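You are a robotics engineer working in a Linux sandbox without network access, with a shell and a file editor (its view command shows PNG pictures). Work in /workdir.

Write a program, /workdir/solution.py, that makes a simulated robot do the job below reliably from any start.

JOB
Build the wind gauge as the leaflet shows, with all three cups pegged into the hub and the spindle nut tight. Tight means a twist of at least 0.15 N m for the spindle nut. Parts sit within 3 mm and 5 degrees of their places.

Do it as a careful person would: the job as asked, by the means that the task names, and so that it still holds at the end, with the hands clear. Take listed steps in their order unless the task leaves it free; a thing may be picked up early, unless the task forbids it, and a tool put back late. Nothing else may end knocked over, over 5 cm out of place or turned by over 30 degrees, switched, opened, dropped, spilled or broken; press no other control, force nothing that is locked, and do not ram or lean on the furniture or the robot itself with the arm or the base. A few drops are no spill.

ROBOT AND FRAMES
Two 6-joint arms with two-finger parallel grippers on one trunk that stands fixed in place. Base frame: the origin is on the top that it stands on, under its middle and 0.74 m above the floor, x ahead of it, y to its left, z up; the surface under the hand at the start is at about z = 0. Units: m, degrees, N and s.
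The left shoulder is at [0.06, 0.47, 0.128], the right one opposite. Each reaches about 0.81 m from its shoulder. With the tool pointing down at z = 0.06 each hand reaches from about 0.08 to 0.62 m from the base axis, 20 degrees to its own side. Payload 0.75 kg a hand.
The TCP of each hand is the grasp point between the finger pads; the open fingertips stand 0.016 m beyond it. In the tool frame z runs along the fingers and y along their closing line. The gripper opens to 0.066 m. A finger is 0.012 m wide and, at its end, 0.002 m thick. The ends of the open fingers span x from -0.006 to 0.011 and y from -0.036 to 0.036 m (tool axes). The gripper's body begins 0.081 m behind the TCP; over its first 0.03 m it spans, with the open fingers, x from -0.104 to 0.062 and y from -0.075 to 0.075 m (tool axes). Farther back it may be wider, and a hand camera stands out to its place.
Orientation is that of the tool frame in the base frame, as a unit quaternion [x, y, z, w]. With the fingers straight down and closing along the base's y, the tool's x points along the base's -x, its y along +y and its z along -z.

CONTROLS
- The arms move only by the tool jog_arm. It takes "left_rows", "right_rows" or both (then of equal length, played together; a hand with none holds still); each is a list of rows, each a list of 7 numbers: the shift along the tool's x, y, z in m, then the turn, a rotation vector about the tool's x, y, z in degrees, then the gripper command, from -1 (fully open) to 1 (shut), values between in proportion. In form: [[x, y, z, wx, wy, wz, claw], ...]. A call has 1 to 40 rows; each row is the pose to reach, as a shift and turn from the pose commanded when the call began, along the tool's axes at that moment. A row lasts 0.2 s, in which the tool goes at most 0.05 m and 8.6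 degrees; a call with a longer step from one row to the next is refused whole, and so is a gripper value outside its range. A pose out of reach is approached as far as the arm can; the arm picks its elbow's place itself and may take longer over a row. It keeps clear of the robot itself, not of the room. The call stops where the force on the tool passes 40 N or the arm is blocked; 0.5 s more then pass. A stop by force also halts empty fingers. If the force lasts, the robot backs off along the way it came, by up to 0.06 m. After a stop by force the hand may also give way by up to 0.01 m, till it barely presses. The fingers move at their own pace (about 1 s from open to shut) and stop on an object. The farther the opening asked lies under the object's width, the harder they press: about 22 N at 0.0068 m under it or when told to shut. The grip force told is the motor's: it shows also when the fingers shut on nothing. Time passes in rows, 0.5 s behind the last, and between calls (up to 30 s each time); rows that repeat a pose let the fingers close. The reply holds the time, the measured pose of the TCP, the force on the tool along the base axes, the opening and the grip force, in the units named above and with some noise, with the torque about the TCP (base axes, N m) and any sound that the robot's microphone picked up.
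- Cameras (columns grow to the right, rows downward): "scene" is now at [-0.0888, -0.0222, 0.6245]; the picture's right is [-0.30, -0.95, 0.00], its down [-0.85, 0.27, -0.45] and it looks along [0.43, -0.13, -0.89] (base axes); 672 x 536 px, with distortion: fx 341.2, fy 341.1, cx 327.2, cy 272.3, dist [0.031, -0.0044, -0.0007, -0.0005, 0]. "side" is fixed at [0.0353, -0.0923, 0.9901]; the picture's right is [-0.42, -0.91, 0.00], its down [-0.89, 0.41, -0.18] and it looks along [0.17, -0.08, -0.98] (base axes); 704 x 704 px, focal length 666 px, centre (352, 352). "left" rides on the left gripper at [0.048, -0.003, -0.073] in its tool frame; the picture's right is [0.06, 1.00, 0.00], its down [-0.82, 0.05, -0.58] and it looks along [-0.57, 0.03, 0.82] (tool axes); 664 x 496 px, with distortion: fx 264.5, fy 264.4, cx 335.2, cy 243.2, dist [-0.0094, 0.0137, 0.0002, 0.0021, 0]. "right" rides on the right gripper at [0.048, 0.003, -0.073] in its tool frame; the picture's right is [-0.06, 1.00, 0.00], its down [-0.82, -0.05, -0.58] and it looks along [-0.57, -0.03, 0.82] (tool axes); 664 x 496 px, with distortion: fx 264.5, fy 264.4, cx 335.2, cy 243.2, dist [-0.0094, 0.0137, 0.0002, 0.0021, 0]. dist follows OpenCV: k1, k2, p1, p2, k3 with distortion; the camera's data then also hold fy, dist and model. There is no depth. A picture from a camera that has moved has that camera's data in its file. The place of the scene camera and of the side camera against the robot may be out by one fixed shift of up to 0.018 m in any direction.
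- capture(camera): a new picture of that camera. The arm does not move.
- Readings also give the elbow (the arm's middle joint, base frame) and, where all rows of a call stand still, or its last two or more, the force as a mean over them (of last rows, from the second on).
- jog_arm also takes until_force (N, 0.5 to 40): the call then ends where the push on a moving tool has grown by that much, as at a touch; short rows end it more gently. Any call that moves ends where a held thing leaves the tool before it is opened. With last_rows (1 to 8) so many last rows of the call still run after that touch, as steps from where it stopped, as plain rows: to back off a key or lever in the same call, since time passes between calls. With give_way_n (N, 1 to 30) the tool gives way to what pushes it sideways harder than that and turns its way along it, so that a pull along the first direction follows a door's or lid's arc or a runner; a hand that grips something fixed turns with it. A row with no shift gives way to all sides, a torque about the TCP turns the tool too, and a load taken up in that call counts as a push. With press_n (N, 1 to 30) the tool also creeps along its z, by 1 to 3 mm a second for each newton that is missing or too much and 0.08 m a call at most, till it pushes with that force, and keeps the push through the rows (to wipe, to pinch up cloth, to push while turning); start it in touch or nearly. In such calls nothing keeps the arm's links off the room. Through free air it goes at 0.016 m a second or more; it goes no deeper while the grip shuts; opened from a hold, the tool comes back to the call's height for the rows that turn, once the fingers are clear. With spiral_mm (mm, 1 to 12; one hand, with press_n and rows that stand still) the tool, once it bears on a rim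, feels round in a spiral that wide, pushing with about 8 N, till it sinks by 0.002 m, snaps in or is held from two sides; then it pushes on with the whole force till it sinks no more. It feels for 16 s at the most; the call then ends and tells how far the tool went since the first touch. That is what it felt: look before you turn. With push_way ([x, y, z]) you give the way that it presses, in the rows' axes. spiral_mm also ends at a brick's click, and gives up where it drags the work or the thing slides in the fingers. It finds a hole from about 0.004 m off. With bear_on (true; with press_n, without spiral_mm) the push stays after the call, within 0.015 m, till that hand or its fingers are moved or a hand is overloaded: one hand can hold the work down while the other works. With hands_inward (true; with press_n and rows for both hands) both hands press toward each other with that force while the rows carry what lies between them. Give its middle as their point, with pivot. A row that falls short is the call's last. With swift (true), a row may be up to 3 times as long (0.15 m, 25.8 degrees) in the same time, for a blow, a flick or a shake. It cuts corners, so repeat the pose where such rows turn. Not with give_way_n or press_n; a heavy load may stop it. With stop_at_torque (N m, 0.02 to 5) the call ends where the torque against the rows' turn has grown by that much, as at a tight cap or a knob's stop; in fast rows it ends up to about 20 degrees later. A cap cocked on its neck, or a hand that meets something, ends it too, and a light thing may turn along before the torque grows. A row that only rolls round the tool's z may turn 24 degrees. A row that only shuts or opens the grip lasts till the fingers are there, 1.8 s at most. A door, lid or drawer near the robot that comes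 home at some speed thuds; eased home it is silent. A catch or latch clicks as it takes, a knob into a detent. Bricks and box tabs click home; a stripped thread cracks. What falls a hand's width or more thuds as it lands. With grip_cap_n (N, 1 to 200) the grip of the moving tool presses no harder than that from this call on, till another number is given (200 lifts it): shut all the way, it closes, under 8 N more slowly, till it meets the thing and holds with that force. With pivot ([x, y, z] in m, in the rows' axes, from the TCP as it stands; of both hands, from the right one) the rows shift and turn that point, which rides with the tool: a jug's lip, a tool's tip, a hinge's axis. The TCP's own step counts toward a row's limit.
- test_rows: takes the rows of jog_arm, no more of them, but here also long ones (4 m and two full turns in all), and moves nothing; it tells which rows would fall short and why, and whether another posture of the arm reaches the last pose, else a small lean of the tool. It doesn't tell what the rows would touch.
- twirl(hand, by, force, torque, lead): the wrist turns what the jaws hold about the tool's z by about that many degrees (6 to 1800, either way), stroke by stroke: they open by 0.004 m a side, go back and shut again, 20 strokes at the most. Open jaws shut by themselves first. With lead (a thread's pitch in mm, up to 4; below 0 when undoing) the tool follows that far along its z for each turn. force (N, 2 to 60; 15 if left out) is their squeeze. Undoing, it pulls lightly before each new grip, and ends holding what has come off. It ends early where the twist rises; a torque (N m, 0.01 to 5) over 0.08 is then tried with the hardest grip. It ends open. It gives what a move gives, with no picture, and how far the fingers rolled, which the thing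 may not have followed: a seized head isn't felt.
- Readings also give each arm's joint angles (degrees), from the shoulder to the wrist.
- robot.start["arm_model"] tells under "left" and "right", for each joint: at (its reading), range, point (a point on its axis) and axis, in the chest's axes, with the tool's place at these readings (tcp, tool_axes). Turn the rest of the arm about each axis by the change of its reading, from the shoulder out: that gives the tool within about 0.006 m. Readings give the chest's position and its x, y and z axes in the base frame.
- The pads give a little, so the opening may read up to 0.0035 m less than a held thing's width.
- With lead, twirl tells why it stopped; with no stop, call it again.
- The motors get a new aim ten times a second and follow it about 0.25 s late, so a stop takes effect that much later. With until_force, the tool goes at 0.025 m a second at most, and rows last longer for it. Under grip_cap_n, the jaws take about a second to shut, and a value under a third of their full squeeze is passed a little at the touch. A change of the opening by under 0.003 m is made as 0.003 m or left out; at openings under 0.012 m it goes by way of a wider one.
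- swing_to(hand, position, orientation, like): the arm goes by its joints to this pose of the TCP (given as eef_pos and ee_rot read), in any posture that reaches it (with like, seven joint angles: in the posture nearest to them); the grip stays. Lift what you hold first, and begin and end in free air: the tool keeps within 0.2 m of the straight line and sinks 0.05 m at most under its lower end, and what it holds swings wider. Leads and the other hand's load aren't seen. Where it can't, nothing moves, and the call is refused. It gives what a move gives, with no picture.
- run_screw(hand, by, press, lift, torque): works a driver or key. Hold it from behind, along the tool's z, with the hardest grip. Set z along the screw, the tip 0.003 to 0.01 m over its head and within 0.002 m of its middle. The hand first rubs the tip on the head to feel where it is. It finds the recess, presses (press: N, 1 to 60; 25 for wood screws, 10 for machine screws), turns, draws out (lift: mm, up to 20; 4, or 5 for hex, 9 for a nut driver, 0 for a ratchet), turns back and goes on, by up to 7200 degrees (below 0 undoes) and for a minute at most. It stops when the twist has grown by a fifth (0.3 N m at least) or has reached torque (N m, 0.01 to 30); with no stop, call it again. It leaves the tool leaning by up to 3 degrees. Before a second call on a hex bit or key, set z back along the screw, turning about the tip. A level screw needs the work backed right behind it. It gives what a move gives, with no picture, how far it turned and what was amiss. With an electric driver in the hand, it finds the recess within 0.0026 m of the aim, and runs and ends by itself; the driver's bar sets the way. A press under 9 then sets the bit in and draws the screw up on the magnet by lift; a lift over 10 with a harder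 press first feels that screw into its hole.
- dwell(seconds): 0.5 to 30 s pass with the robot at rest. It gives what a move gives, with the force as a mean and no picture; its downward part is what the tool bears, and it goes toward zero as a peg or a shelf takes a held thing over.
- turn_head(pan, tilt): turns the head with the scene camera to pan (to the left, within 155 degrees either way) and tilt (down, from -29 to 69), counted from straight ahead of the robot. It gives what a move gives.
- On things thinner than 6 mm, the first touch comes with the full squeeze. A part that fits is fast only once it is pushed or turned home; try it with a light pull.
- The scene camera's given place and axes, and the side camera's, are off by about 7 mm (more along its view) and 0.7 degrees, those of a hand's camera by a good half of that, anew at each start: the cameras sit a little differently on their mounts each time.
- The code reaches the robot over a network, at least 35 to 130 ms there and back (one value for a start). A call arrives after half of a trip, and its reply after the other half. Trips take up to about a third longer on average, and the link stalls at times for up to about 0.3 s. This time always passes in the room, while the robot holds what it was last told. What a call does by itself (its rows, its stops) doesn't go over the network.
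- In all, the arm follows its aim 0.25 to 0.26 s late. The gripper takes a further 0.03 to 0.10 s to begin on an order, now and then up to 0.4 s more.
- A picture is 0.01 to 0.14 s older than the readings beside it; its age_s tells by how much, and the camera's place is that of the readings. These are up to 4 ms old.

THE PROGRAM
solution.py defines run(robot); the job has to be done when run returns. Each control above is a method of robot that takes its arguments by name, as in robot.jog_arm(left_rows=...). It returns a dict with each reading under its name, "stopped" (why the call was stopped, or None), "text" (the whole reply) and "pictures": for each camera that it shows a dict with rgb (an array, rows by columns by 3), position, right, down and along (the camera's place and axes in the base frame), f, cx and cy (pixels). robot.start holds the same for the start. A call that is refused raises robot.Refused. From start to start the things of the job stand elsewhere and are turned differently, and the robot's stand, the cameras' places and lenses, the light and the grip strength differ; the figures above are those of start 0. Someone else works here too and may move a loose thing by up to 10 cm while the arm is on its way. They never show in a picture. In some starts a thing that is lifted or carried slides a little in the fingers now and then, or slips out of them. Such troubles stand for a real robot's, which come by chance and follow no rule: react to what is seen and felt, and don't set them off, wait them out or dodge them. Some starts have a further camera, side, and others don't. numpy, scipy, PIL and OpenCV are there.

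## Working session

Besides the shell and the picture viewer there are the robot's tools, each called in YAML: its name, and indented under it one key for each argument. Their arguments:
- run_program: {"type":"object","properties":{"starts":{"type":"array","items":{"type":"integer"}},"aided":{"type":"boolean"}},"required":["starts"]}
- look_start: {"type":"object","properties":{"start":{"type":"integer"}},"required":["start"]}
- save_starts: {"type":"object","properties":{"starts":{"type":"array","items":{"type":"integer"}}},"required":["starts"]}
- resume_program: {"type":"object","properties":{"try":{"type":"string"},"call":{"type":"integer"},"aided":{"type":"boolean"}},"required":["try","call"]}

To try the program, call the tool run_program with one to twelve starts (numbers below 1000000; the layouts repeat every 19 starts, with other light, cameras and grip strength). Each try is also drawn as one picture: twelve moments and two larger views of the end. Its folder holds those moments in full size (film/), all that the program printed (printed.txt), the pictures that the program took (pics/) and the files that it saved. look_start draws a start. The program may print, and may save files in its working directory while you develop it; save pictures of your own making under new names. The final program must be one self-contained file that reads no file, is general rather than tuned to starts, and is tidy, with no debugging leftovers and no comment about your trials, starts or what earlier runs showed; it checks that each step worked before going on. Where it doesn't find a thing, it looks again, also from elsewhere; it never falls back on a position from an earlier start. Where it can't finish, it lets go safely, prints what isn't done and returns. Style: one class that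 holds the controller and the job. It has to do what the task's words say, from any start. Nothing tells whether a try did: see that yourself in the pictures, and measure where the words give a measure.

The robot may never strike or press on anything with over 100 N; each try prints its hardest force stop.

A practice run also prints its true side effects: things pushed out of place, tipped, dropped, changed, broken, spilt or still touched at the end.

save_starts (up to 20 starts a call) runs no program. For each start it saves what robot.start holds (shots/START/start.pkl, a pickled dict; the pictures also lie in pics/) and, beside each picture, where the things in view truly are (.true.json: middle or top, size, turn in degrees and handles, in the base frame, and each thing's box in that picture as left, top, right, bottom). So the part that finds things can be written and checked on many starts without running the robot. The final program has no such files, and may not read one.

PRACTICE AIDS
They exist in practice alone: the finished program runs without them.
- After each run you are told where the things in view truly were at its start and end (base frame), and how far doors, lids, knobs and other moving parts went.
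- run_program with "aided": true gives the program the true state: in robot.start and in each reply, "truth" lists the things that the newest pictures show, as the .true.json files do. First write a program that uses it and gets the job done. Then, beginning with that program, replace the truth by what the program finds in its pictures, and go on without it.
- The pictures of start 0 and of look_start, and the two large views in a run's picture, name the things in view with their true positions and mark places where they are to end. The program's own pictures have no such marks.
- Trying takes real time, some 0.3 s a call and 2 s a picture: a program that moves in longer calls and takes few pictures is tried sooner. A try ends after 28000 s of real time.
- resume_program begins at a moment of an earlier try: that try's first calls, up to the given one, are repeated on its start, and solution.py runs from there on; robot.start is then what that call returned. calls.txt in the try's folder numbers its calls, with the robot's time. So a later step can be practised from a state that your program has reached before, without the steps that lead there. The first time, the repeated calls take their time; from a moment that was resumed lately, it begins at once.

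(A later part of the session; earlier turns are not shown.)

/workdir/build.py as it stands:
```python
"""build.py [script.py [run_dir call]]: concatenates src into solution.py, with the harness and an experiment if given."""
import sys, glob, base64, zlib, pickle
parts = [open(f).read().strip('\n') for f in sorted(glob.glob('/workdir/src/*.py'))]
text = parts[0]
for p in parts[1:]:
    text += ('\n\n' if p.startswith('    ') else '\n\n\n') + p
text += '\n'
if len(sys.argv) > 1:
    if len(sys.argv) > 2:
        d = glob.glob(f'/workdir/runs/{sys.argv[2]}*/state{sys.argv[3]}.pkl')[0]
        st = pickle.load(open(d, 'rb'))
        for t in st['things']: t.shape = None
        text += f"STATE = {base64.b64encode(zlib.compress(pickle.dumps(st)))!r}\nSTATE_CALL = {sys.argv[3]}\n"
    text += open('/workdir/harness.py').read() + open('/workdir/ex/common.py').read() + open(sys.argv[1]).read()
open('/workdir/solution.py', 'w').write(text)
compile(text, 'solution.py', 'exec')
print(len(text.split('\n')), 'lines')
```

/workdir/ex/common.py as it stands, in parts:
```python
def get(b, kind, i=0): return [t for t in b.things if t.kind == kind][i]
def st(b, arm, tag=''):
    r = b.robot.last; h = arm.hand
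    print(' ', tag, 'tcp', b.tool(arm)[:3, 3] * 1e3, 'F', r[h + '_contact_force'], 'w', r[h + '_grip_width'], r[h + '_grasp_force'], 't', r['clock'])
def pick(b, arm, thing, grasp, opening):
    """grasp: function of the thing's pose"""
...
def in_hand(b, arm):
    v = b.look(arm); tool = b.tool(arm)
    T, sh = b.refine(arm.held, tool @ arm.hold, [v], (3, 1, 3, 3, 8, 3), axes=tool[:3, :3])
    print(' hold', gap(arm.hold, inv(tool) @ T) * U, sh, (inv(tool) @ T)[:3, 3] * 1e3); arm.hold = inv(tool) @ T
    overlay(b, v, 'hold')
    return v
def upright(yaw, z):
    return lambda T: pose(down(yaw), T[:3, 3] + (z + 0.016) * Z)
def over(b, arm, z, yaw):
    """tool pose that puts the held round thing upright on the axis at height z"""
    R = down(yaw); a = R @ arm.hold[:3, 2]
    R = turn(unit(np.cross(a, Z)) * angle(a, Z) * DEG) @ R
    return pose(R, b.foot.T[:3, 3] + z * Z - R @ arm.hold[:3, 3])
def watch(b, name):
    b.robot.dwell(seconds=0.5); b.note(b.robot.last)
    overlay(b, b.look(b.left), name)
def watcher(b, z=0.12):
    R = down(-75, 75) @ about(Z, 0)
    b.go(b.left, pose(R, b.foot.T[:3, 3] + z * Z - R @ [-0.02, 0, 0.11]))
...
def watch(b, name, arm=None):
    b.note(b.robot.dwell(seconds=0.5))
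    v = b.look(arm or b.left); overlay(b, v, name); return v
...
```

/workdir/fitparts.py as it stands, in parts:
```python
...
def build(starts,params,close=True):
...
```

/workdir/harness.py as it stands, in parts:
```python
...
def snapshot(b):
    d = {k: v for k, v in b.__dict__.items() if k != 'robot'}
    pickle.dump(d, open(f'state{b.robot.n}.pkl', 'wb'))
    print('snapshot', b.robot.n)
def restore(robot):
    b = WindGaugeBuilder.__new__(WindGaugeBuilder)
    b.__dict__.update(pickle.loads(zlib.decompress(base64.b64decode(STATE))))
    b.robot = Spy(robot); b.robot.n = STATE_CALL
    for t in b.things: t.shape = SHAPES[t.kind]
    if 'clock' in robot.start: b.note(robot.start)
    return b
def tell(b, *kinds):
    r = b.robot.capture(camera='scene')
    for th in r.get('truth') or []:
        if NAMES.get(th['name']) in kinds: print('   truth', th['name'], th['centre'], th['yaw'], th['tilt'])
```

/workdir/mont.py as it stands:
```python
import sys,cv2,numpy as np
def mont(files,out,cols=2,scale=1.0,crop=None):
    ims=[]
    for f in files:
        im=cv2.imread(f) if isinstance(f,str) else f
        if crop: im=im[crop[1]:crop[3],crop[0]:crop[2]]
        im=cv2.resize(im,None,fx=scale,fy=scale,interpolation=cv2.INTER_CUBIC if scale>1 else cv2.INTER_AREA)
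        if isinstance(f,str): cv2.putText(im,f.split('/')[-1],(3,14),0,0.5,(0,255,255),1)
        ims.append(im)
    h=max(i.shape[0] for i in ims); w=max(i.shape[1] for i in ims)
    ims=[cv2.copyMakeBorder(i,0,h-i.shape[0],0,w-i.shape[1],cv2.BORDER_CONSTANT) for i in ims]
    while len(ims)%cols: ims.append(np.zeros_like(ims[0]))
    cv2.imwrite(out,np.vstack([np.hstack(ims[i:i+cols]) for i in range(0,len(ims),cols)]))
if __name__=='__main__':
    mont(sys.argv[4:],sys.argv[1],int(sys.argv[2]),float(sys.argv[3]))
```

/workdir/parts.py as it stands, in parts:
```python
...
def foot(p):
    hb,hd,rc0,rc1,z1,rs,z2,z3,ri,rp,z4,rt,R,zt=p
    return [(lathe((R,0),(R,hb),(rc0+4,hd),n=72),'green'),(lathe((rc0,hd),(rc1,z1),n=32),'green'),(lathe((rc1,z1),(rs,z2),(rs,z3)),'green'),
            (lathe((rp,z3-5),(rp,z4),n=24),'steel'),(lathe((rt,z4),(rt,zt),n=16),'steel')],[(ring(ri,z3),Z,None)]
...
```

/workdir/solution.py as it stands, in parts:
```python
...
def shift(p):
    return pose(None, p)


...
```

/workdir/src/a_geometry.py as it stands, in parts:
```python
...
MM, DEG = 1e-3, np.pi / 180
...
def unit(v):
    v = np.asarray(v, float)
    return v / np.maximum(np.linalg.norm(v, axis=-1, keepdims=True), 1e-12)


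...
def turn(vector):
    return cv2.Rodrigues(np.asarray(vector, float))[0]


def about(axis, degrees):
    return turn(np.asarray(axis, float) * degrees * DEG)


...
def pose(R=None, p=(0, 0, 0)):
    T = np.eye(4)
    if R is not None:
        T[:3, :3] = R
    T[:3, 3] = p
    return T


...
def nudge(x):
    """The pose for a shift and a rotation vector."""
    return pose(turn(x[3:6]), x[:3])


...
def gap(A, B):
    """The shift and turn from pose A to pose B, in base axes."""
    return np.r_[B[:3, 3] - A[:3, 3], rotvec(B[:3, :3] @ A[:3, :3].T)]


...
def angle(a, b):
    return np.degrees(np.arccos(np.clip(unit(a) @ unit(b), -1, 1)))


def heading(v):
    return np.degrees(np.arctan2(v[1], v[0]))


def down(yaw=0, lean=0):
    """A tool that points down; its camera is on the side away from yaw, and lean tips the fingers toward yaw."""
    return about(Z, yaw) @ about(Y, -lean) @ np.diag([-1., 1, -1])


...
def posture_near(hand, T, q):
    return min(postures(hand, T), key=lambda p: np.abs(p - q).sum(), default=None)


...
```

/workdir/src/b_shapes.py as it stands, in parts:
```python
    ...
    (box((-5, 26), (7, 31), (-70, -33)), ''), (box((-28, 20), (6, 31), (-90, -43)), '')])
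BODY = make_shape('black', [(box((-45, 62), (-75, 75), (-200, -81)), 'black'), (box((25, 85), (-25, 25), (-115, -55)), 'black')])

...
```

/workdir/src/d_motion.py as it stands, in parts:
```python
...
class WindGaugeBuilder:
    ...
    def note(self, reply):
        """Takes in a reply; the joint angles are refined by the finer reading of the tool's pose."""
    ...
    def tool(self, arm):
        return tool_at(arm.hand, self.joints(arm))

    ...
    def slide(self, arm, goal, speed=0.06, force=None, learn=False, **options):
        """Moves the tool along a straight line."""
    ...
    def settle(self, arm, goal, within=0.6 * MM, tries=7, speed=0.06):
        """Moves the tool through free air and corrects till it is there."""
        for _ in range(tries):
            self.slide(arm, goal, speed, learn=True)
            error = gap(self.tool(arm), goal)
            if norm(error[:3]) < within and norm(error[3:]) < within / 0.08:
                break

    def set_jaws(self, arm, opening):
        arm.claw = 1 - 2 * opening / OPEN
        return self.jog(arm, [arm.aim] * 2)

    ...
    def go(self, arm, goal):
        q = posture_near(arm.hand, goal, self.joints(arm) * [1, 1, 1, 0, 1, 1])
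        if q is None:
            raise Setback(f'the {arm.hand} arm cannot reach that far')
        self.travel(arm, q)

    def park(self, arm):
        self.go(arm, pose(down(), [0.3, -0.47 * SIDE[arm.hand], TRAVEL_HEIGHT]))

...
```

```bash
cd /workdir && cat >> ex/common.py <<'E'
def along_axis(yaw, z):
    def f(T):
        a = T[:3, 2]; R = turn(unit(np.cross(Z, a)) * angle(a, Z) * DEG) @ down(yaw)
        return pose(R, T[:3, 3] + (z + 0.016) * a - 0.003 * R[:, 0])
    return f
E
cat > ex/e6.py <<'E'
def run(robot):
    b = restore(robot); arm = b.right
    F = b.foot.T[:3, 3]; hub = get(b, 'hub')
    b.park(b.left); watcher(b, 0.13)
    t = get(b, 'cap'); t.T = t.T @ nudge(np.array([-0.0009, 0.0004, -0.001, 0.038, 0.208, 0]))
    print(t.T[:3, 2], t.T[:3, 3])
    pick(b, arm, t, along_axis(heading(t.T[:3, 2]) % 180, 0.0015), 0.066)
    b.go(arm, over(b, arm, 0.165, 40)); b.settle(arm, over(b, arm, 0.158, 40))
    v = in_hand(b, arm)
    for z in (0.155, 0.142, 0.13, 0.122):
        goal = over(b, arm, z, 40)
        b.settle(arm, goal, tries=3 if z > 0.14 else 1, speed=0.03); print(z, gap(goal, b.tool(arm)) * U); st(b, arm)
    t.T = b.tool(arm) @ arm.hold
    b.set_jaws(arm, 0.066); arm.held = None
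    b.slide(arm, pose(down(40), F + 0.18 * Z)); watch(b, 'after'); tell(b, 'hub', 'cap')
    t = get(b, 'nut')
    pick(b, arm, t, along_axis(60, 0.002), 0.045)
    b.go(arm, over(b, arm, 0.165, 40)); b.settle(arm, over(b, arm, 0.158, 40))
    v = in_hand(b, arm)
    b.settle(arm, over(b, arm, 0.154, 40), 0.4 * MM); watch(b, 'nut'); snapshot(b)
    for z in (0.150, 0.146, 0.142):
        goal = over(b, arm, z, 40)
        b.settle(arm, goal, tries=1, speed=0.01); print(z, gap(goal, b.tool(arm)) * U); st(b, arm)
    watch(b, 'nut'); tell(b, 'nut'); snapshot(b)
    for k in range(3):
        b.note(b.robot.twirl(hand='right', by=720, force=15, torque=0.25, lead=1.0)); st(b, arm); watch(b, 'twirl'); tell(b, 'nut', 'foot', 'cap', 'hub')
E
python3 build.py ex/e6.py 013_start0 203
```

```text
838 lines
```

resume_program:
  try: "013_start0"
  call: 203
  aided: true

```text
start 0: the program ran to its end; ended at 440 s after 90 calls; force stops 0; side effects: none; picture: runs/014_start0/film.png
truly, at the start (base frame, m): ball bearing middle [0.23, -0.413, 0.007], turned 104.0 degrees; rotor hub middle [0.312, -0.266, 0.024], turned -89.0 degrees; wind cup middle [0.129, -0.029, 0.009], turned -35.0 degrees; wind cup middle [0.318, 0.162, 0.033], turned -91.0 degrees; wind cup middle [0.231, 0.132, 0.017], turned -99.0 degrees; rain cap middle [0.309, -0.184, 0.012], turned 102.0 degrees; spindle nut middle [0.162, -0.112, 0.007], turned -138.0 degrees; wind gauge foot middle [0.337, -0.05, 0.076], turned -90.0 degrees; wind gauge cup board middle [0.316, 0.168, 0.015], turned -91.0 degrees; wind gauge leaflet middle [0.603, -0.064, 0.133], turned -91.0 degrees; wind gauge hub board middle [0.317, -0.276, 0.012], turned -89.0 degrees
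truly, at the end (base frame, m): ball bearing middle [0.337, -0.05, 0.087], turned 133.0 degrees; rotor hub middle [0.337, -0.05, 0.11], turned -46.0 degrees; wind cup middle [0.129, -0.029, 0.009], turned -35.0 degrees; wind cup middle [0.318, 0.162, 0.033], turned -91.0 degrees; wind cup middle [0.364, 0.009, 0.117], turned 74.0 degrees; rain cap middle [0.309, -0.184, 0.012], turned 102.0 degrees; spindle nut middle [0.337, -0.05, 0.151], turned 74.0 degrees; wind gauge foot middle [0.337, -0.05, 0.076], turned -90.0 degrees; wind gauge cup board middle [0.316, 0.168, 0.015], turned -91.0 degrees; wind gauge leaflet middle [0.603, -0.064, 0.133], turned -91.0 degrees; wind gauge hub board middle [0.317, -0.276, 0.012], turned -89.0 degrees
3, -0.3] w 0.0 15.6 t 267.3
0.142 [-1.21 -2.8  -2.64 -0.9   0.44 -0.16]
   tcp [341.66 -49.56 175.03] F [0.7, 1.1, 3.8] w 0.0 15.3 t 270.6
0.13 [-0.84 -0.19  0.66 -0.12  0.24 -0.01]
   tcp [342.04 -46.95 166.33] F [9.0, 14.6, 4.9] w 0.0 15.5 t 271.7
0.122 [-1.05 -0.37  8.77  0.66 -0.39 -0.09]
   tcp [341.82 -47.12 166.44] F [5.0, 9.6, 10.1] w 0.0 15.8 t 272.9
   truth rotor hub [0.337, -0.05, 0.11] -50.0 2
   truth rain cap [0.309, -0.184, 0.012] 102.0 12
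 seen nut [-2.75  1.37 -1.52  3.13 -1.16  1.67] 0.9811320754716981
 seen nut [-2.58  1.45 -1.08  3.85 -2.03  0.53] 0.734375
  shut tcp [ 161.01 -109.35   17.16] F [-0.6, -3.9, 0.6] w 0.0245 21.9 t 291.9
  lifted tcp [ 161.77 -109.21   67.39] F [0.6, 0.0, -6.5] w 0.0245 22.7 t 293.7
 hold [-0.5  -0.59 -0.42 -0.23 -0.19  0.17] 0.5909090909090909 [ 2.74  0.14 17.38]
 hold [-0.17 -0.09  0.18 -0.06 -0.67  0.26] 0.5362318840579711 [ 2.56  0.05 17.56]
snapshot 275
0.15 [ 0.22  0.17  2.27 -0.02 -0.12 -0.04]
   tcp [336.89 -48.43 169.79] F [4.9, 8.5, 3.5] w 0.0245 22.2 t 305.4
0.146 [ 0.24  0.17 -0.72 -0.05 -0.08 -0.04]
   tcp [336.91 -48.43 162.81] F [8.3, 13.8, 2.4] w 0.0245 22.1 t 306.9
0.142 [ 0.48 -0.3   0.99  0.05 -0.05 -0.13]
   tcp [337.15 -48.9  160.51] F [9.4, 13.1, 3.6] w 0.0245 22.1 t 308.1
   truth spindle nut [0.337, -0.05, 0.151] -157.0 0
snapshot 281
  STOP 282 twirl the arm has no room for the strokes
  TEXT 282 twirl fingers rolled: 133.0 | strokes: 5 | stopped: the arm has no room for the strokes
   tcp [334.94 -51.31 156.41] F [2.8, 5.1, 1.4] w 0.0245 13.7 t 338.6
   truth rotor hub [0.337, -0.05, 0.11] -50.0 2
   truth rain cap [0.309, -0.184, 0.012] 102.0 12
   truth spindle nut [0.337, -0.05, 0.151] 74.0 0
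   truth wind gauge foot [0.337, -0.05, 0.076] -90.0 0
  STOP 286 twirl the arm has no room for the strokes
  TEXT 286 twirl fingers rolled: 3.0 | strokes: 3 | stopped: the arm has no room for the strokes
   tcp [335.3  -50.53 152.78] F [1.3, 3.6, 0.2] w 0.023 12.7 t 368.5
   truth rotor hub [0.337, -0.05, 0.11] -50.0 2
   truth rain cap [0.309, -0.184, 0.012] 102.0 12
   truth spindle nut [0.337, -0.05, 0.151] 74.0 0
   truth wind gauge foot [0.337, -0.05, 0.076] -90.0 0
  TEXT 290 twirl fingers rolled: 3.0 | strokes: 3
   tcp [335.08 -50.23 139.48] F [-3.6, -5.2, 0.0] w 0.066 0.1 t 438.3
   truth rotor hub [0.337, -0.05, 0.11] -46.0 2
   truth rain cap [0.309, -0.184, 0.012] 102.0 12
   truth spindle nut [0.337, -0.05, 0.151] 74.0 0
   truth wind gauge foot [0.337, -0.05, 0.076] -90.0 0
```

```bash
cd /workdir && cat runs/014_start0/printed.txt | head -50; python3 mont.py v/a.png 4 0.32 runs/014_start0/o*.jpg
```

```text
[-0.01  0.21  0.98] [ 0.31 -0.18  0.01]
 seen cap [-3.77 -0.3  -0.15  0.13  0.52 -0.21] 1.0
 seen cap [-3.75 -0.29 -0.2   0.16  0.49 -0.26] 1.0
  shut tcp [ 307.8  -169.76   37.67] F [-4.1, -0.6, 27.8] w 0.0 15.1 t 252.4
  lifted tcp [ 307.01 -172.28   89.22] F [1.3, 0.7, -5.0] w 0.0 15.3 t 254.4
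 hold [ 0.03 -0.12  0.16 -0.17 -0.29 -0.01] 0.0 [ 9.85  3.89 34.93]
 hold [-0.09 -0.09  0.35 -0.13 -0.56  0.01] 0.0 [ 9.76  3.8  35.28]
0.155 [ 0.54 -0.41  0.27 -0.08 -0.17 -0.05]
   tcp [343.41 -47.16 190.93] F [0.9, 0.3, -0.3] w 0.0 15.6 t 267.3
0.142 [-1.21 -2.8  -2.64 -0.9   0.44 -0.16]
   tcp [341.66 -49.56 175.03] F [0.7, 1.1, 3.8] w 0.0 15.3 t 270.6
0.13 [-0.84 -0.19  0.66 -0.12  0.24 -0.01]
   tcp [342.04 -46.95 166.33] F [9.0, 14.6, 4.9] w 0.0 15.5 t 271.7
0.122 [-1.05 -0.37  8.77  0.66 -0.39 -0.09]
   tcp [341.82 -47.12 166.44] F [5.0, 9.6, 10.1] w 0.0 15.8 t 272.9
   truth rotor hub [0.337, -0.05, 0.11] -50.0 2
   truth rain cap [0.309, -0.184, 0.012] 102.0 12
 seen nut [-2.75  1.37 -1.52  3.13 -1.16  1.67] 0.9811320754716981
 seen nut [-2.58  1.45 -1.08  3.85 -2.03  0.53] 0.734375
  shut tcp [ 161.01 -109.35   17.16] F [-0.6, -3.9, 0.6] w 0.0245 21.9 t 291.9
  lifted tcp [ 161.77 -109.21   67.39] F [0.6, 0.0, -6.5] w 0.0245 22.7 t 293.7
 hold [-0.5  -0.59 -0.42 -0.23 -0.19  0.17] 0.5909090909090909 [ 2.74  0.14 17.38]
 hold [-0.17 -0.09  0.18 -0.06 -0.67  0.26] 0.5362318840579711 [ 2.56  0.05 17.56]
snapshot 275
0.15 [ 0.22  0.17  2.27 -0.02 -0.12 -0.04]
   tcp [336.89 -48.43 169.79] F [4.9, 8.5, 3.5] w 0.0245 22.2 t 305.4
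0.146 [ 0.24  0.17 -0.72 -0.05 -0.08 -0.04]
   tcp [336.91 -48.43 162.81] F [8.3, 13.8, 2.4] w 0.0245 22.1 t 306.9
0.142 [ 0.48 -0.3   0.99  0.05 -0.05 -0.13]
   tcp [337.15 -48.9  160.51] F [9.4, 13.1, 3.6] w 0.0245 22.1 t 308.1
   truth spindle nut [0.337, -0.05, 0.151] -157.0 0
snapshot 281
  STOP 282 twirl the arm has no room for the strokes
  TEXT 282 twirl fingers rolled: 133.0 | strokes: 5 | stopped: the arm has no room for the strokes
   tcp [334.94 -51.31 156.41] F [2.8, 5.1, 1.4] w 0.0245 13.7 t 338.6
   truth rotor hub [0.337, -0.05, 0.11] -50.0 2
   truth rain cap [0.309, -0.184, 0.012] 102.0 12
   truth spindle nut [0.337, -0.05, 0.151] 74.0 0
   truth wind gauge foot [0.337, -0.05, 0.076] -90.0 0
  STOP 286 twirl the arm has no room for the strokes
  TEXT 286 twirl fingers rolled: 3.0 | strokes: 3 | stopped: the arm has no room for the strokes
   tcp [335.3  -50.53 152.78] F [1.3, 3.6, 0.2] w 0.023 12.7 t 368.5
   truth rotor hub [0.337, -0.05, 0.11] -50.0 2
   truth rain cap [0.309, -0.184, 0.012] 102.0 12
   truth spindle nut [0.337, -0.05, 0.151] 74.0 0
   truth wind gauge foot [0.337, -0.05, 0.076] -90.0 0
  TEXT 290 twirl fingers rolled: 3.0 | strokes: 3
   tcp [335.08 -50.23 139.48] F [-3.6, -5.2, 0.0] w 0.066 0.1 t 438.3
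   truth rotor hub [0.337, -0.05, 0.11] -46.0 2
   truth rain cap [0.309, -0.184, 0.012] 102.0 12
```

View /workdir/v/a.png

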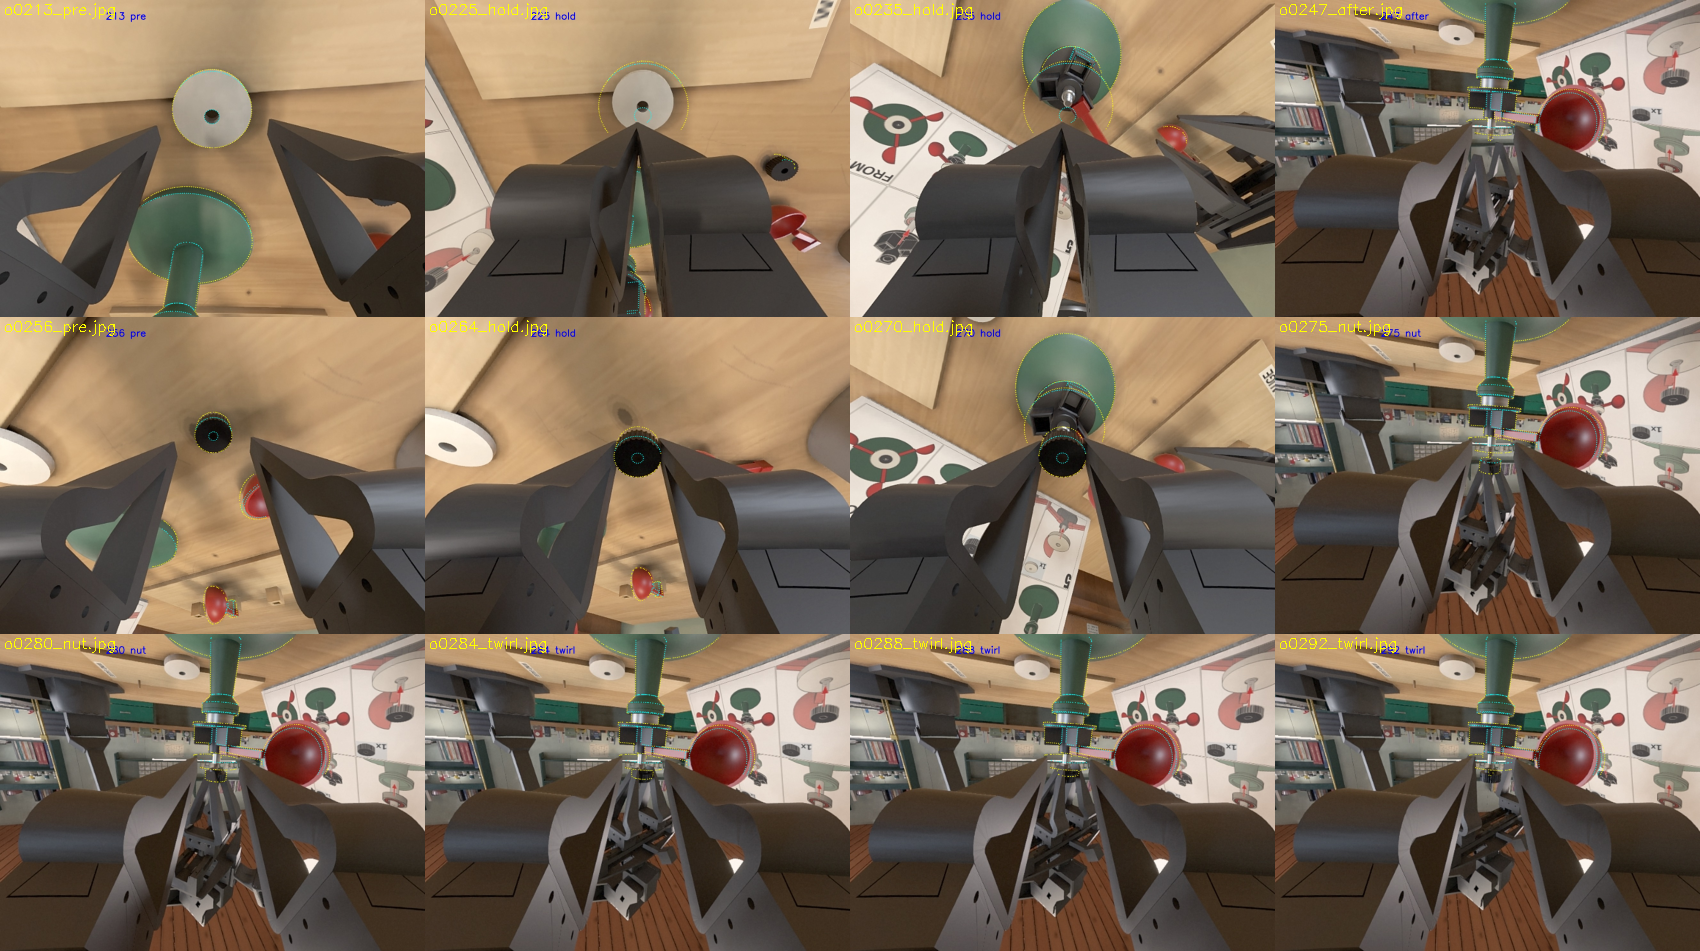

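```bash
cd /workdir && sed -i 's/box((-45, 62), (-75, 75), (-200, -81))/box((-104, 62), (-75, 75), (-200, -81))/' src/b_shapes.py && cat > ex/e7.py <<'E'
def run(robot):
    b = restore(robot); arm = b.right
    b.slide(b.left, b.tool(b.left) @ shift(-0.13 * Z))
    for k in range(4):
        b.note(b.robot.twirl(hand='right', by=720, force=15, torque=0.25, lead=1.0)); st(b, arm); print(b.robot.last['right_joint angles'], b.robot.last['right_torque']); watch(b, 'twirl'); tell(b, 'nut', 'foot')
E
python3 build.py ex/e7.py 014_start0 281
```

```text
817 lines
```

resume_program:
  try: "014_start0"
  call: 281
  aided: true

```text
start 0: the program ran to its end; ended at 425 s after 17 calls; force stops 0; side effects: wind nut is still touched; picture: runs/015_start0/film.png
truly, at the start (base frame, m): ball bearing middle [0.23, -0.413, 0.007], turned 104.0 degrees; rotor hub middle [0.312, -0.266, 0.024], turned -89.0 degrees; wind cup middle [0.129, -0.029, 0.009], turned -35.0 degrees; wind cup middle [0.318, 0.162, 0.033], turned -91.0 degrees; wind cup middle [0.231, 0.132, 0.017], turned -99.0 degrees; rain cap middle [0.309, -0.184, 0.012], turned 102.0 degrees; spindle nut middle [0.162, -0.112, 0.007], turned -138.0 degrees; wind gauge foot middle [0.337, -0.05, 0.076], turned -90.0 degrees; wind gauge cup board middle [0.316, 0.168, 0.015], turned -91.0 degrees; wind gauge leaflet middle [0.603, -0.064, 0.133], turned -91.0 degrees; wind gauge hub board middle [0.317, -0.276, 0.012], turned -89.0 degrees
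truly, at the end (base frame, m): ball bearing middle [0.337, -0.05, 0.087], turned 133.0 degrees; rotor hub middle [0.337, -0.05, 0.11], turned -50.0 degrees; wind cup middle [0.129, -0.029, 0.009], turned -35.0 degrees; wind cup middle [0.318, 0.162, 0.033], turned -91.0 degrees; wind cup middle [0.367, 0.007, 0.117], turned 70.0 degrees; rain cap middle [0.309, -0.184, 0.012], turned 102.0 degrees; spindle nut middle [0.337, -0.05, 0.151], turned 74.0 degrees; wind gauge foot middle [0.337, -0.05, 0.076], turned -90.0 degrees; wind gauge cup board middle [0.316, 0.168, 0.015], turned -91.0 degrees; wind gauge hub board middle [0.317, -0.276, 0.012], turned -89.0 degrees; wind gauge leaflet middle [0.603, -0.064, 0.133], turned -91.0 degrees
  STOP 283 twirl the arm has no room for the strokes
  TEXT 283 twirl fingers rolled: 133.0 | strokes: 5 | stopped: the arm has no room for the strokes
   tcp [334.13 -52.87 158.35] F [-5.1, -6.9, 0.5] w 0.0247 13.2 t 349.6
[56.5, 29.7, 0.0, 60.0, 0.9, 89.6, 175.3] [0.08, -0.25, 0.01]
   truth spindle nut [0.337, -0.05, 0.151] 74.0 0
   truth wind gauge foot [0.337, -0.05, 0.076] -90.0 0
  STOP 287 twirl the arm has no room for the strokes
  TEXT 287 twirl fingers rolled: 3.0 | strokes: 3 | stopped: the arm has no room for the strokes
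   tcp [333.49 -53.7  157.06] F [1.5, 3.1, 2.7] w 0.0247 13.6 t 373.9
[56.3, 29.6, 0.0, 60.4, 1.4, 89.5, 175.2] [-0.13, 0.06, 0.07]
   truth spindle nut [0.337, -0.05, 0.151] 74.0 0
   truth wind gauge foot [0.337, -0.05, 0.076] -90.0 0
  STOP 291 twirl the arm has no room for the strokes
  TEXT 291 twirl fingers rolled: 3.0 | strokes: 3 | stopped: the arm has no room for the strokes
   tcp [333.72 -54.11 154.02] F [-5.6, -7.7, 0.2] w 0.0247 13.9 t 398.8
[56.0, 29.6, 0.0, 61.1, 2.1, 88.9, 175.3] [0.12, -0.07, 0.05]
   truth spindle nut [0.337, -0.05, 0.151] 74.0 0
   truth wind gauge foot [0.337, -0.05, 0.076] -90.0 0
  STOP 295 twirl the arm has no room for the strokes
  TEXT 295 twirl fingers rolled: 3.0 | strokes: 3 | stopped: the arm has no room for the strokes
   tcp [333.39 -53.81 150.44] F [-3.8, -4.3, 0.1] w 0.0223 13.0 t 423.7
[55.5, 29.6, 0.0, 61.8, 3.5, 88.2, 175.1] [0.06, -0.19, -0.01]
   truth spindle nut [0.337, -0.05, 0.151] 74.0 0
   truth wind gauge foot [0.337, -0.05, 0.076] -90.0 0
```

```bash
cd /workdir && cat >> ex/common.py <<'E'
def roll(b, arm, by, step=20, **opt):
    n = int(np.ceil(abs(by) / step))
    rows = [[0, 0, 0, 0, 0, float(by * min(k + 1, n) / n), float(arm.claw)] for k in range(n + 2)]
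    q0 = arm.read[5]
    r = b.note(b.robot.jog_arm(**{arm.hand + '_rows': rows}, **opt))
    arm.aim = arm.aim @ pose(about(Z, by))
    c = posture_near(arm.hand, arm.aim, arm.read)
    print('   roll', round(by), 'went', round((arm.read[5] - q0) / DEG, 1), 'lead', (c - arm.read)[5] / DEG if c is not None else None, 'tq', r[arm.hand + '_torque'], b.tool(arm)[:3, 3] * 1e3)
    return r
E
cat > ex/e8.py <<'E'
def run(robot):
    b = restore(robot); arm = b.right
    F = b.foot.T[:3, 3]; hub = get(b, 'hub')
    b.park(b.left); R = down(-75, 80); b.go(b.left, pose(R, F + 0.13 * Z - R @ [-0.03, 0, 0.15]))
    t = get(b, 'cap'); t.T = t.T @ nudge(np.array([-0.0009, 0.0004, -0.001, 0.038, 0.208, 0]))
    pick(b, arm, t, lambda T: pose(down(-90, 0), T[:3, 3] + 0.0165 * Z), 0.066)
    b.go(arm, over(b, arm, 0.165, -20)); b.settle(arm, over(b, arm, 0.158, -20))
    v = in_hand(b, arm)
    for z in (0.155, 0.142, 0.13, 0.122):
        goal = over(b, arm, z, -20)
        b.settle(arm, goal, tries=3 if z > 0.14 else 1, speed=0.03); print(z, gap(goal, b.tool(arm)) * U); st(b, arm)
    t.T = b.tool(arm) @ arm.hold
    b.set_jaws(arm, 0.066); arm.held = None
    b.slide(arm, shift(0.04 * Z) @ b.tool(arm)); watch(b, 'after'); tell(b, 'hub', 'cap')
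    t = get(b, 'nut')
    pick(b, arm, t, upright(60, 0.003), 0.045)
    b.go(arm, over(b, arm, 0.165, 170)); b.settle(arm, over(b, arm, 0.158, 170))
    v = in_hand(b, arm)
    b.settle(arm, over(b, arm, 0.154, 170), 0.4 * MM); watch(b, 'nut'); snapshot(b)
    for z in (0.147, 0.141):
        goal = over(b, arm, z, 170)
        b.settle(arm, goal, tries=1, speed=0.01); print(z, gap(goal, b.tool(arm)) * U); st(b, arm)
    watch(b, 'nut'); tell(b, 'nut'); snapshot(b)
    for k in range(8):
        for _ in range(3): roll(b, arm, (160 - arm.read[5] / DEG) / (3 - _))
        tell(b, 'nut', 'foot', 'cap')
        b.set_jaws(arm, 0.04)
        roll(b, arm, -160 - arm.read[5] / DEG)
        b.settle(arm, pose(down(heading(-b.tool(arm)[:3, 0])), F + (0.163 - 0.0009 * k) * Z), tries=3)
        b.set_jaws(arm, 0); snapshot(b)
    watch(b, 'end')
E
python3 build.py ex/e8.py 013_start0 203
```

```text
852 lines
```

resume_program:
  try: "013_start0"
  call: 203
  aided: true

```text
start 0: the program ran to its end; ended at 444 s after 156 calls; force stops 0; side effects: wind foot is still touched; picture: runs/016_start0/film.png
truly, at the start (base frame, m): ball bearing middle [0.23, -0.413, 0.007], turned 104.0 degrees; rotor hub middle [0.312, -0.266, 0.024], turned -89.0 degrees; wind cup middle [0.129, -0.029, 0.009], turned -35.0 degrees; wind cup middle [0.318, 0.162, 0.033], turned -91.0 degrees; wind cup middle [0.231, 0.132, 0.017], turned -99.0 degrees; rain cap middle [0.309, -0.184, 0.012], turned 102.0 degrees; spindle nut middle [0.162, -0.112, 0.007], turned -138.0 degrees; wind gauge foot middle [0.337, -0.05, 0.076], turned -90.0 degrees; wind gauge cup board middle [0.316, 0.168, 0.015], turned -91.0 degrees; wind gauge leaflet middle [0.603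, -0.064, 0.133], turned -91.0 degrees; wind gauge hub board middle [0.317, -0.276, 0.012], turned -89.0 degrees
truly, at the end (base frame, m): ball bearing middle [0.333, -0.049, 0.087], turned 103.0 degrees; rotor hub middle [0.332, -0.049, 0.11], turned -81.0 degrees; wind cup middle [0.129, -0.029, 0.009], turned -35.0 degrees; wind cup middle [0.318, 0.162, 0.033], turned -91.0 degrees; wind cup middle [0.388, -0.016, 0.118], turned 39.0 degrees; rain cap middle [0.333, -0.05, 0.131], turned 98.0 degrees; spindle nut middle [0.487, -0.118, 0.007], turned 34.0 degrees; wind gauge cup board middle [0.316, 0.168, 0.015], turned -91.0 degrees; wind gauge foot middle [0.333, -0.049, 0.076], turned -121.0 degrees; wind gauge leaflet middle [0.603, -0.064, 0.133], turned -91.0 degrees; wind gauge hub board middle [0.317, -0.276, 0.012], turned -89.0 degrees
 cap [0.336, -0.046, 0.131] 168.0 1
   truth spindle nut [0.487, -0.118, 0.007] 34.0 180
   truth wind gauge foot [0.336, -0.046, 0.076] -95.0 0
   roll -320 went -319.4 lead 18.321135474715128 tq [-0.06, 0.05, -0.08] [328.31 -49.67 159.8 ]
  TEXT 334 jog_arm right hand out of reach, approached as far as the arm can: row 3 (row 3: joint 6 at its end (1 is at the shoulder); short by 0.004 m and 4.0 degrees)
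  TEXT 335 jog_arm right hand out of reach, approached as far as the arm can: row 1 (row 1: joint 6 at its end (1 is at the shoulder); short by 0.003 m and 5.0 degrees)
  TEXT 336 jog_arm right hand out of reach, approached as far as the arm can: row 1 (row 1: joint 6 at its end (1 is at the shoulder); short by 0.003 m and 5.0 degrees)
snapshot 337
   roll 112 went 111.0 lead 16.458265900619367 tq [0.07, 0.01, 0.25] [332.08 -45.22 153.47]
   roll 112 went 112.1 lead 16.422399849680634 tq [0.01, -0.01, 0.2] [343.23 -58.3  153.42]
   roll 112 went 112.0 lead None tq [-0.02, 0.24, 0.16] [337.89 -60.56 153.42]
   truth rain cap [0.341, -0.058, 0.132] 152.0 1
   truth spindle nut [0.487, -0.118, 0.007] 34.0 180
   truth wind gauge foot [0.341, -0.059, 0.076] -109.0 0
   roll -320 went -319.7 lead 15.40790230351197 tq [-0.29, -0.01, -0.16] [332.08 -53.18 150.65]
  TEXT 345 jog_arm right hand out of reach, approached as far as the arm can: row 1 (row 1: joint 6 at its end (1 is at the shoulder); short by 0.003 m and 6.0 degrees)
  TEXT 346 jog_arm right hand out of reach, approached as far as the arm can: row 1 (row 1: joint 6 at its end (1 is at the shoulder); short by 0.003 m and 6.0 degrees)
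snapshot 347
   roll 112 went 111.0 lead 16.779646848118364 tq [0.09, -0.25, 0.13] [340.83 -61.76 153.72]
   roll 112 went 111.9 lead 16.914219506184253 tq [-0.35, 0.07, 0.2] [325.27 -50.75 153.37]
   roll 112 went 112.3 lead None tq [0.21, -0.18, 0.19] [331.   -45.29 153.38]
   truth rain cap [0.332, -0.049, 0.132] 126.0 1
   truth spindle nut [0.487, -0.118, 0.007] 34.0 180
   truth wind gauge foot [0.333, -0.049, 0.076] -121.0 0
   roll -321 went -320.4 lead 15.823620887018963 tq [0.19, -0.02, -0.12] [332.06 -49.98 150.57]
  TEXT 355 jog_arm right hand out of reach, approached as far as the arm can: row 1 (row 1: joint 6 at its end (1 is at the shoulder); short by 0.002 m and 5.0 degrees)
  TEXT 356 jog_arm right hand out of reach, approached as far as the arm can: row 1 (row 1: joint 6 at its end (1 is at the shoulder); short by 0.002 m and 6.0 degrees)
snapshot 357
```

```bash
cd /workdir && cat runs/016_start0/printed.txt | head -75 | cut -c1-130
```

```text
 seen cap [-3.53 -0.54 -0.15  0.52  0.43 -0.28] 1.0
 seen cap [-3.56 -0.59 -0.27  0.64  0.4  -0.58] 1.0
  shut tcp [ 304.36 -185.12   22.46] F [3.9, 6.9, 0.7] w 0.0535 21.4 t 249.1
  lifted tcp [ 304.2  -186.5    70.78] F [0.0, -0.1, -6.4] w 0.0535 22.1 t 250.9
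 hold [ 0.36 -1.07  0.23 -0.04 -0.27 -0.14] 0.96875 [-0.17 -0.15 17.86]
 hold [ 0.09  0.01 -0.05 -0.07 -0.04  0.27] 1.0 [-0.08 -0.14 17.81]
0.155 [-0.8  -0.4  -0.98 -0.17  0.2  -0.04]
   tcp [337.28 -51.96 171.45] F [-1.5, -0.6, -2.4] w 0.0533 21.4 t 264.2
0.142 [-0.27  0.37  2.18  0.23 -0.03  0.14]
   tcp [337.81 -51.18 161.61] F [-10.2, -11.8, -4.9] w 0.0533 21.1 t 267.5
0.13 [ 0.93 -0.01  6.31  0.54 -0.34 -0.01]
   tcp [339.01 -51.56 153.74] F [-3.7, -5.6, 7.2] w 0.0533 20.8 t 268.9
0.122 [ 0.82 -0.34 14.25  0.96 -0.81 -0.08]
   tcp [338.9  -51.89 153.68] F [2.2, -0.6, 20.6] w 0.0533 21.2 t 270.2
   truth rotor hub [0.337, -0.05, 0.11] -51.0 2
   truth rain cap [0.337, -0.05, 0.132] 175.0 2
 seen nut [-2.48  1.35 -1.63  2.43 -0.61  0.61] 1.0
 seen nut [-2.39  1.78 -2.33  2.34 -0.91 -0.26] 0.8095238095238095
  shut tcp [ 159.18 -111.48   17.23] F [1.5, 9.0, -1.1] w 0.0245 21.6 t 288.3
  lifted tcp [ 159.52 -111.7    67.15] F [0.6, 0.2, -6.0] w 0.0245 21.9 t 290.1
 hold [-1.58 -0.47  1.26  0.23 -0.93 -0.06] 0.7090909090909091 [-2.92 -0.24 20.58]
 hold [-0.55 -0.    0.58  0.29  0.21 -0.12] 0.8113207547169812 [-3.48 -0.24 21.15]
snapshot 274
0.147 [ 0.58  0.05  2.38  0.13 -0.28 -0.19]
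   tcp [337.36 -50.97 170.7 ] F [8.6, 11.0, 2.8] w 0.0245 22.3 t 307.8
0.141 [ 1.38  0.79  3.97  0.42 -0.35 -0.02]
   tcp [338.16 -50.23 166.29] F [4.0, 6.6, 12.5] w 0.0245 22.6 t 309.5
   truth spindle nut [0.341, -0.049, 0.158] -26.0 5
snapshot 279
   roll 91 went 90.3 lead 0.39268259612851286 tq [-0.12, 0.06, 0.11] [339.79 -54.8  165.98]
   roll 91 went 91.3 lead 0.27610244392905126 tq [0.02, -0.06, 0.14] [339.94 -53.69 164.92]
   roll 91 went 91.2 lead 0.15486846647913388 tq [-0.15, 0.2, 0.13] [339.58 -53.57 164.41]
   truth rain cap [0.337, -0.05, 0.132] 175.0 2
   truth spindle nut [0.342, -0.053, 0.158] 63.0 3
   truth wind gauge foot [0.337, -0.05, 0.076] -90.0 0
  TEXT 284 jog_arm heard: thud
   roll -320 went -319.6 lead -0.3777528125100137 tq [-0.02, 0.09, -0.09] [338.17 -51.17 157.63]
snapshot 289
   roll 107 went 106.3 lead 0.44734390748621783 tq [-0.18, 0.02, 0.16] [335.13 -51.6  163.18]
   roll 107 went 106.9 lead 0.5253108148950774 tq [-0.04, -0.06, 0.17] [334.86 -51.12 163.27]
   roll 107 went 107.1 lead 0.5193940491280832 tq [0.12, -0.17, 0.13] [334.79 -51.45 163.62]
   truth rain cap [0.337, -0.05, 0.132] 173.0 2
   truth spindle nut [0.487, -0.118, 0.007] 34.0 180
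   truth wind gauge foot [0.337, -0.051, 0.076] -91.0 0
   roll -320 went -319.9 lead -0.25087686028697737 tq [0.0, -0.06, -0.11] [334.06 -50.38 164.66]
snapshot 299
   roll 106 went 106.1 lead 0.4217777424037281 tq [0.07, -0.12, 0.12] [335.26 -51.71 161.41]
   roll 107 went 106.6 lead 0.5313892440066859 tq [0.16, -0.03, 0.15] [335.13 -51.71 161.61]
   roll 107 went 107.0 lead 0.33614588208804097 tq [0.08, -0.11, 0.15] [335.23 -51.64 161.73]
   truth rain cap [0.337, -0.05, 0.132] 173.0 2
   truth spindle nut [0.487, -0.118, 0.007] 34.0 180
   truth wind gauge foot [0.337, -0.051, 0.076] -91.0 0
   roll -320 went -320.1 lead -0.22991866273781988 tq [-0.13, 0.01, -0.11] [336.41 -50.05 163.43]
snapshot 307
   roll 107 went 106.4 lead 0.33382344069937486 tq [-0.15, -0.03, 0.15] [334.2  -49.31 161.38]
   roll 107 went 106.2 lead 0.7485377413299336 tq [-0.09, 0.09, 0.15] [334.95 -51.73 161.31]
  STOP 310 jog_arm stopped in row 8 (right hand): the held thing left the tool; the commanded pose is now the measured one
  TEXT 310 jog_arm stopped in row 8 (right hand): the held thing left the tool; the commanded pose is now the measured one
   roll 107 went 107.4 lead 0.4415374498139348 tq [0.01, 0.06, 0.03] [334.7  -46.29 161.83]
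   truth rain cap [0.337, -0.051, 0.132] 173.0 2
   truth spindle nut [0.487, -0.118, 0.007] 34.0 180
   truth wind gauge foot [0.337, -0.051, 0.076] -91.0 0
   roll -320 went -320.4 lead 0.49896416664932997 tq [-0.15, 0.01, -0.07] [334.73 -46.92 161.87]
snapshot 317
  STOP 318 jog_arm stopped in row 5 (right hand): the held thing left the tool; the commanded pose is now the measured one
  TEXT 318 jog_arm stopped in row 5 (right hand): the held thing left the tool; the commanded pose is now the measured one
   roll 107 went 81.4 lead 25.924968855147306 tq [0.04, 0.03, -0.02] [340.99 -54.84 159.15]
   roll 119 went 118.8 lead 26.57113382965738 tq [0.11, -0.08, 0.11] [340.52 -56.49 159.32]
   roll 120 went 120.2 lead None tq [-0.32, 0.2, 0.11] [330.45 -51.98 162.29]
   truth rain cap [0.338, -0.05, 0.131] 172.0 0
   truth spindle nut [0.487, -0.118, 0.007] 34.0 180
   truth wind gauge foot [0.337, -0.05, 0.076] -91.0 0
   roll -320 went -320.0 lead 26.07484773888884 tq [0.11, -0.07, -0.07] [342.29 -55.25 160.84]
  TEXT 324 jog_arm right hand out of reach, approached as far as the arm can: row 4 (row 4: joint 6 at its end (1 is at the should
  TEXT 325 jog_arm right hand out of reach, approached as far as the arm can: row 1 (row 1: joint 6 at its end (1 is at the should
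```

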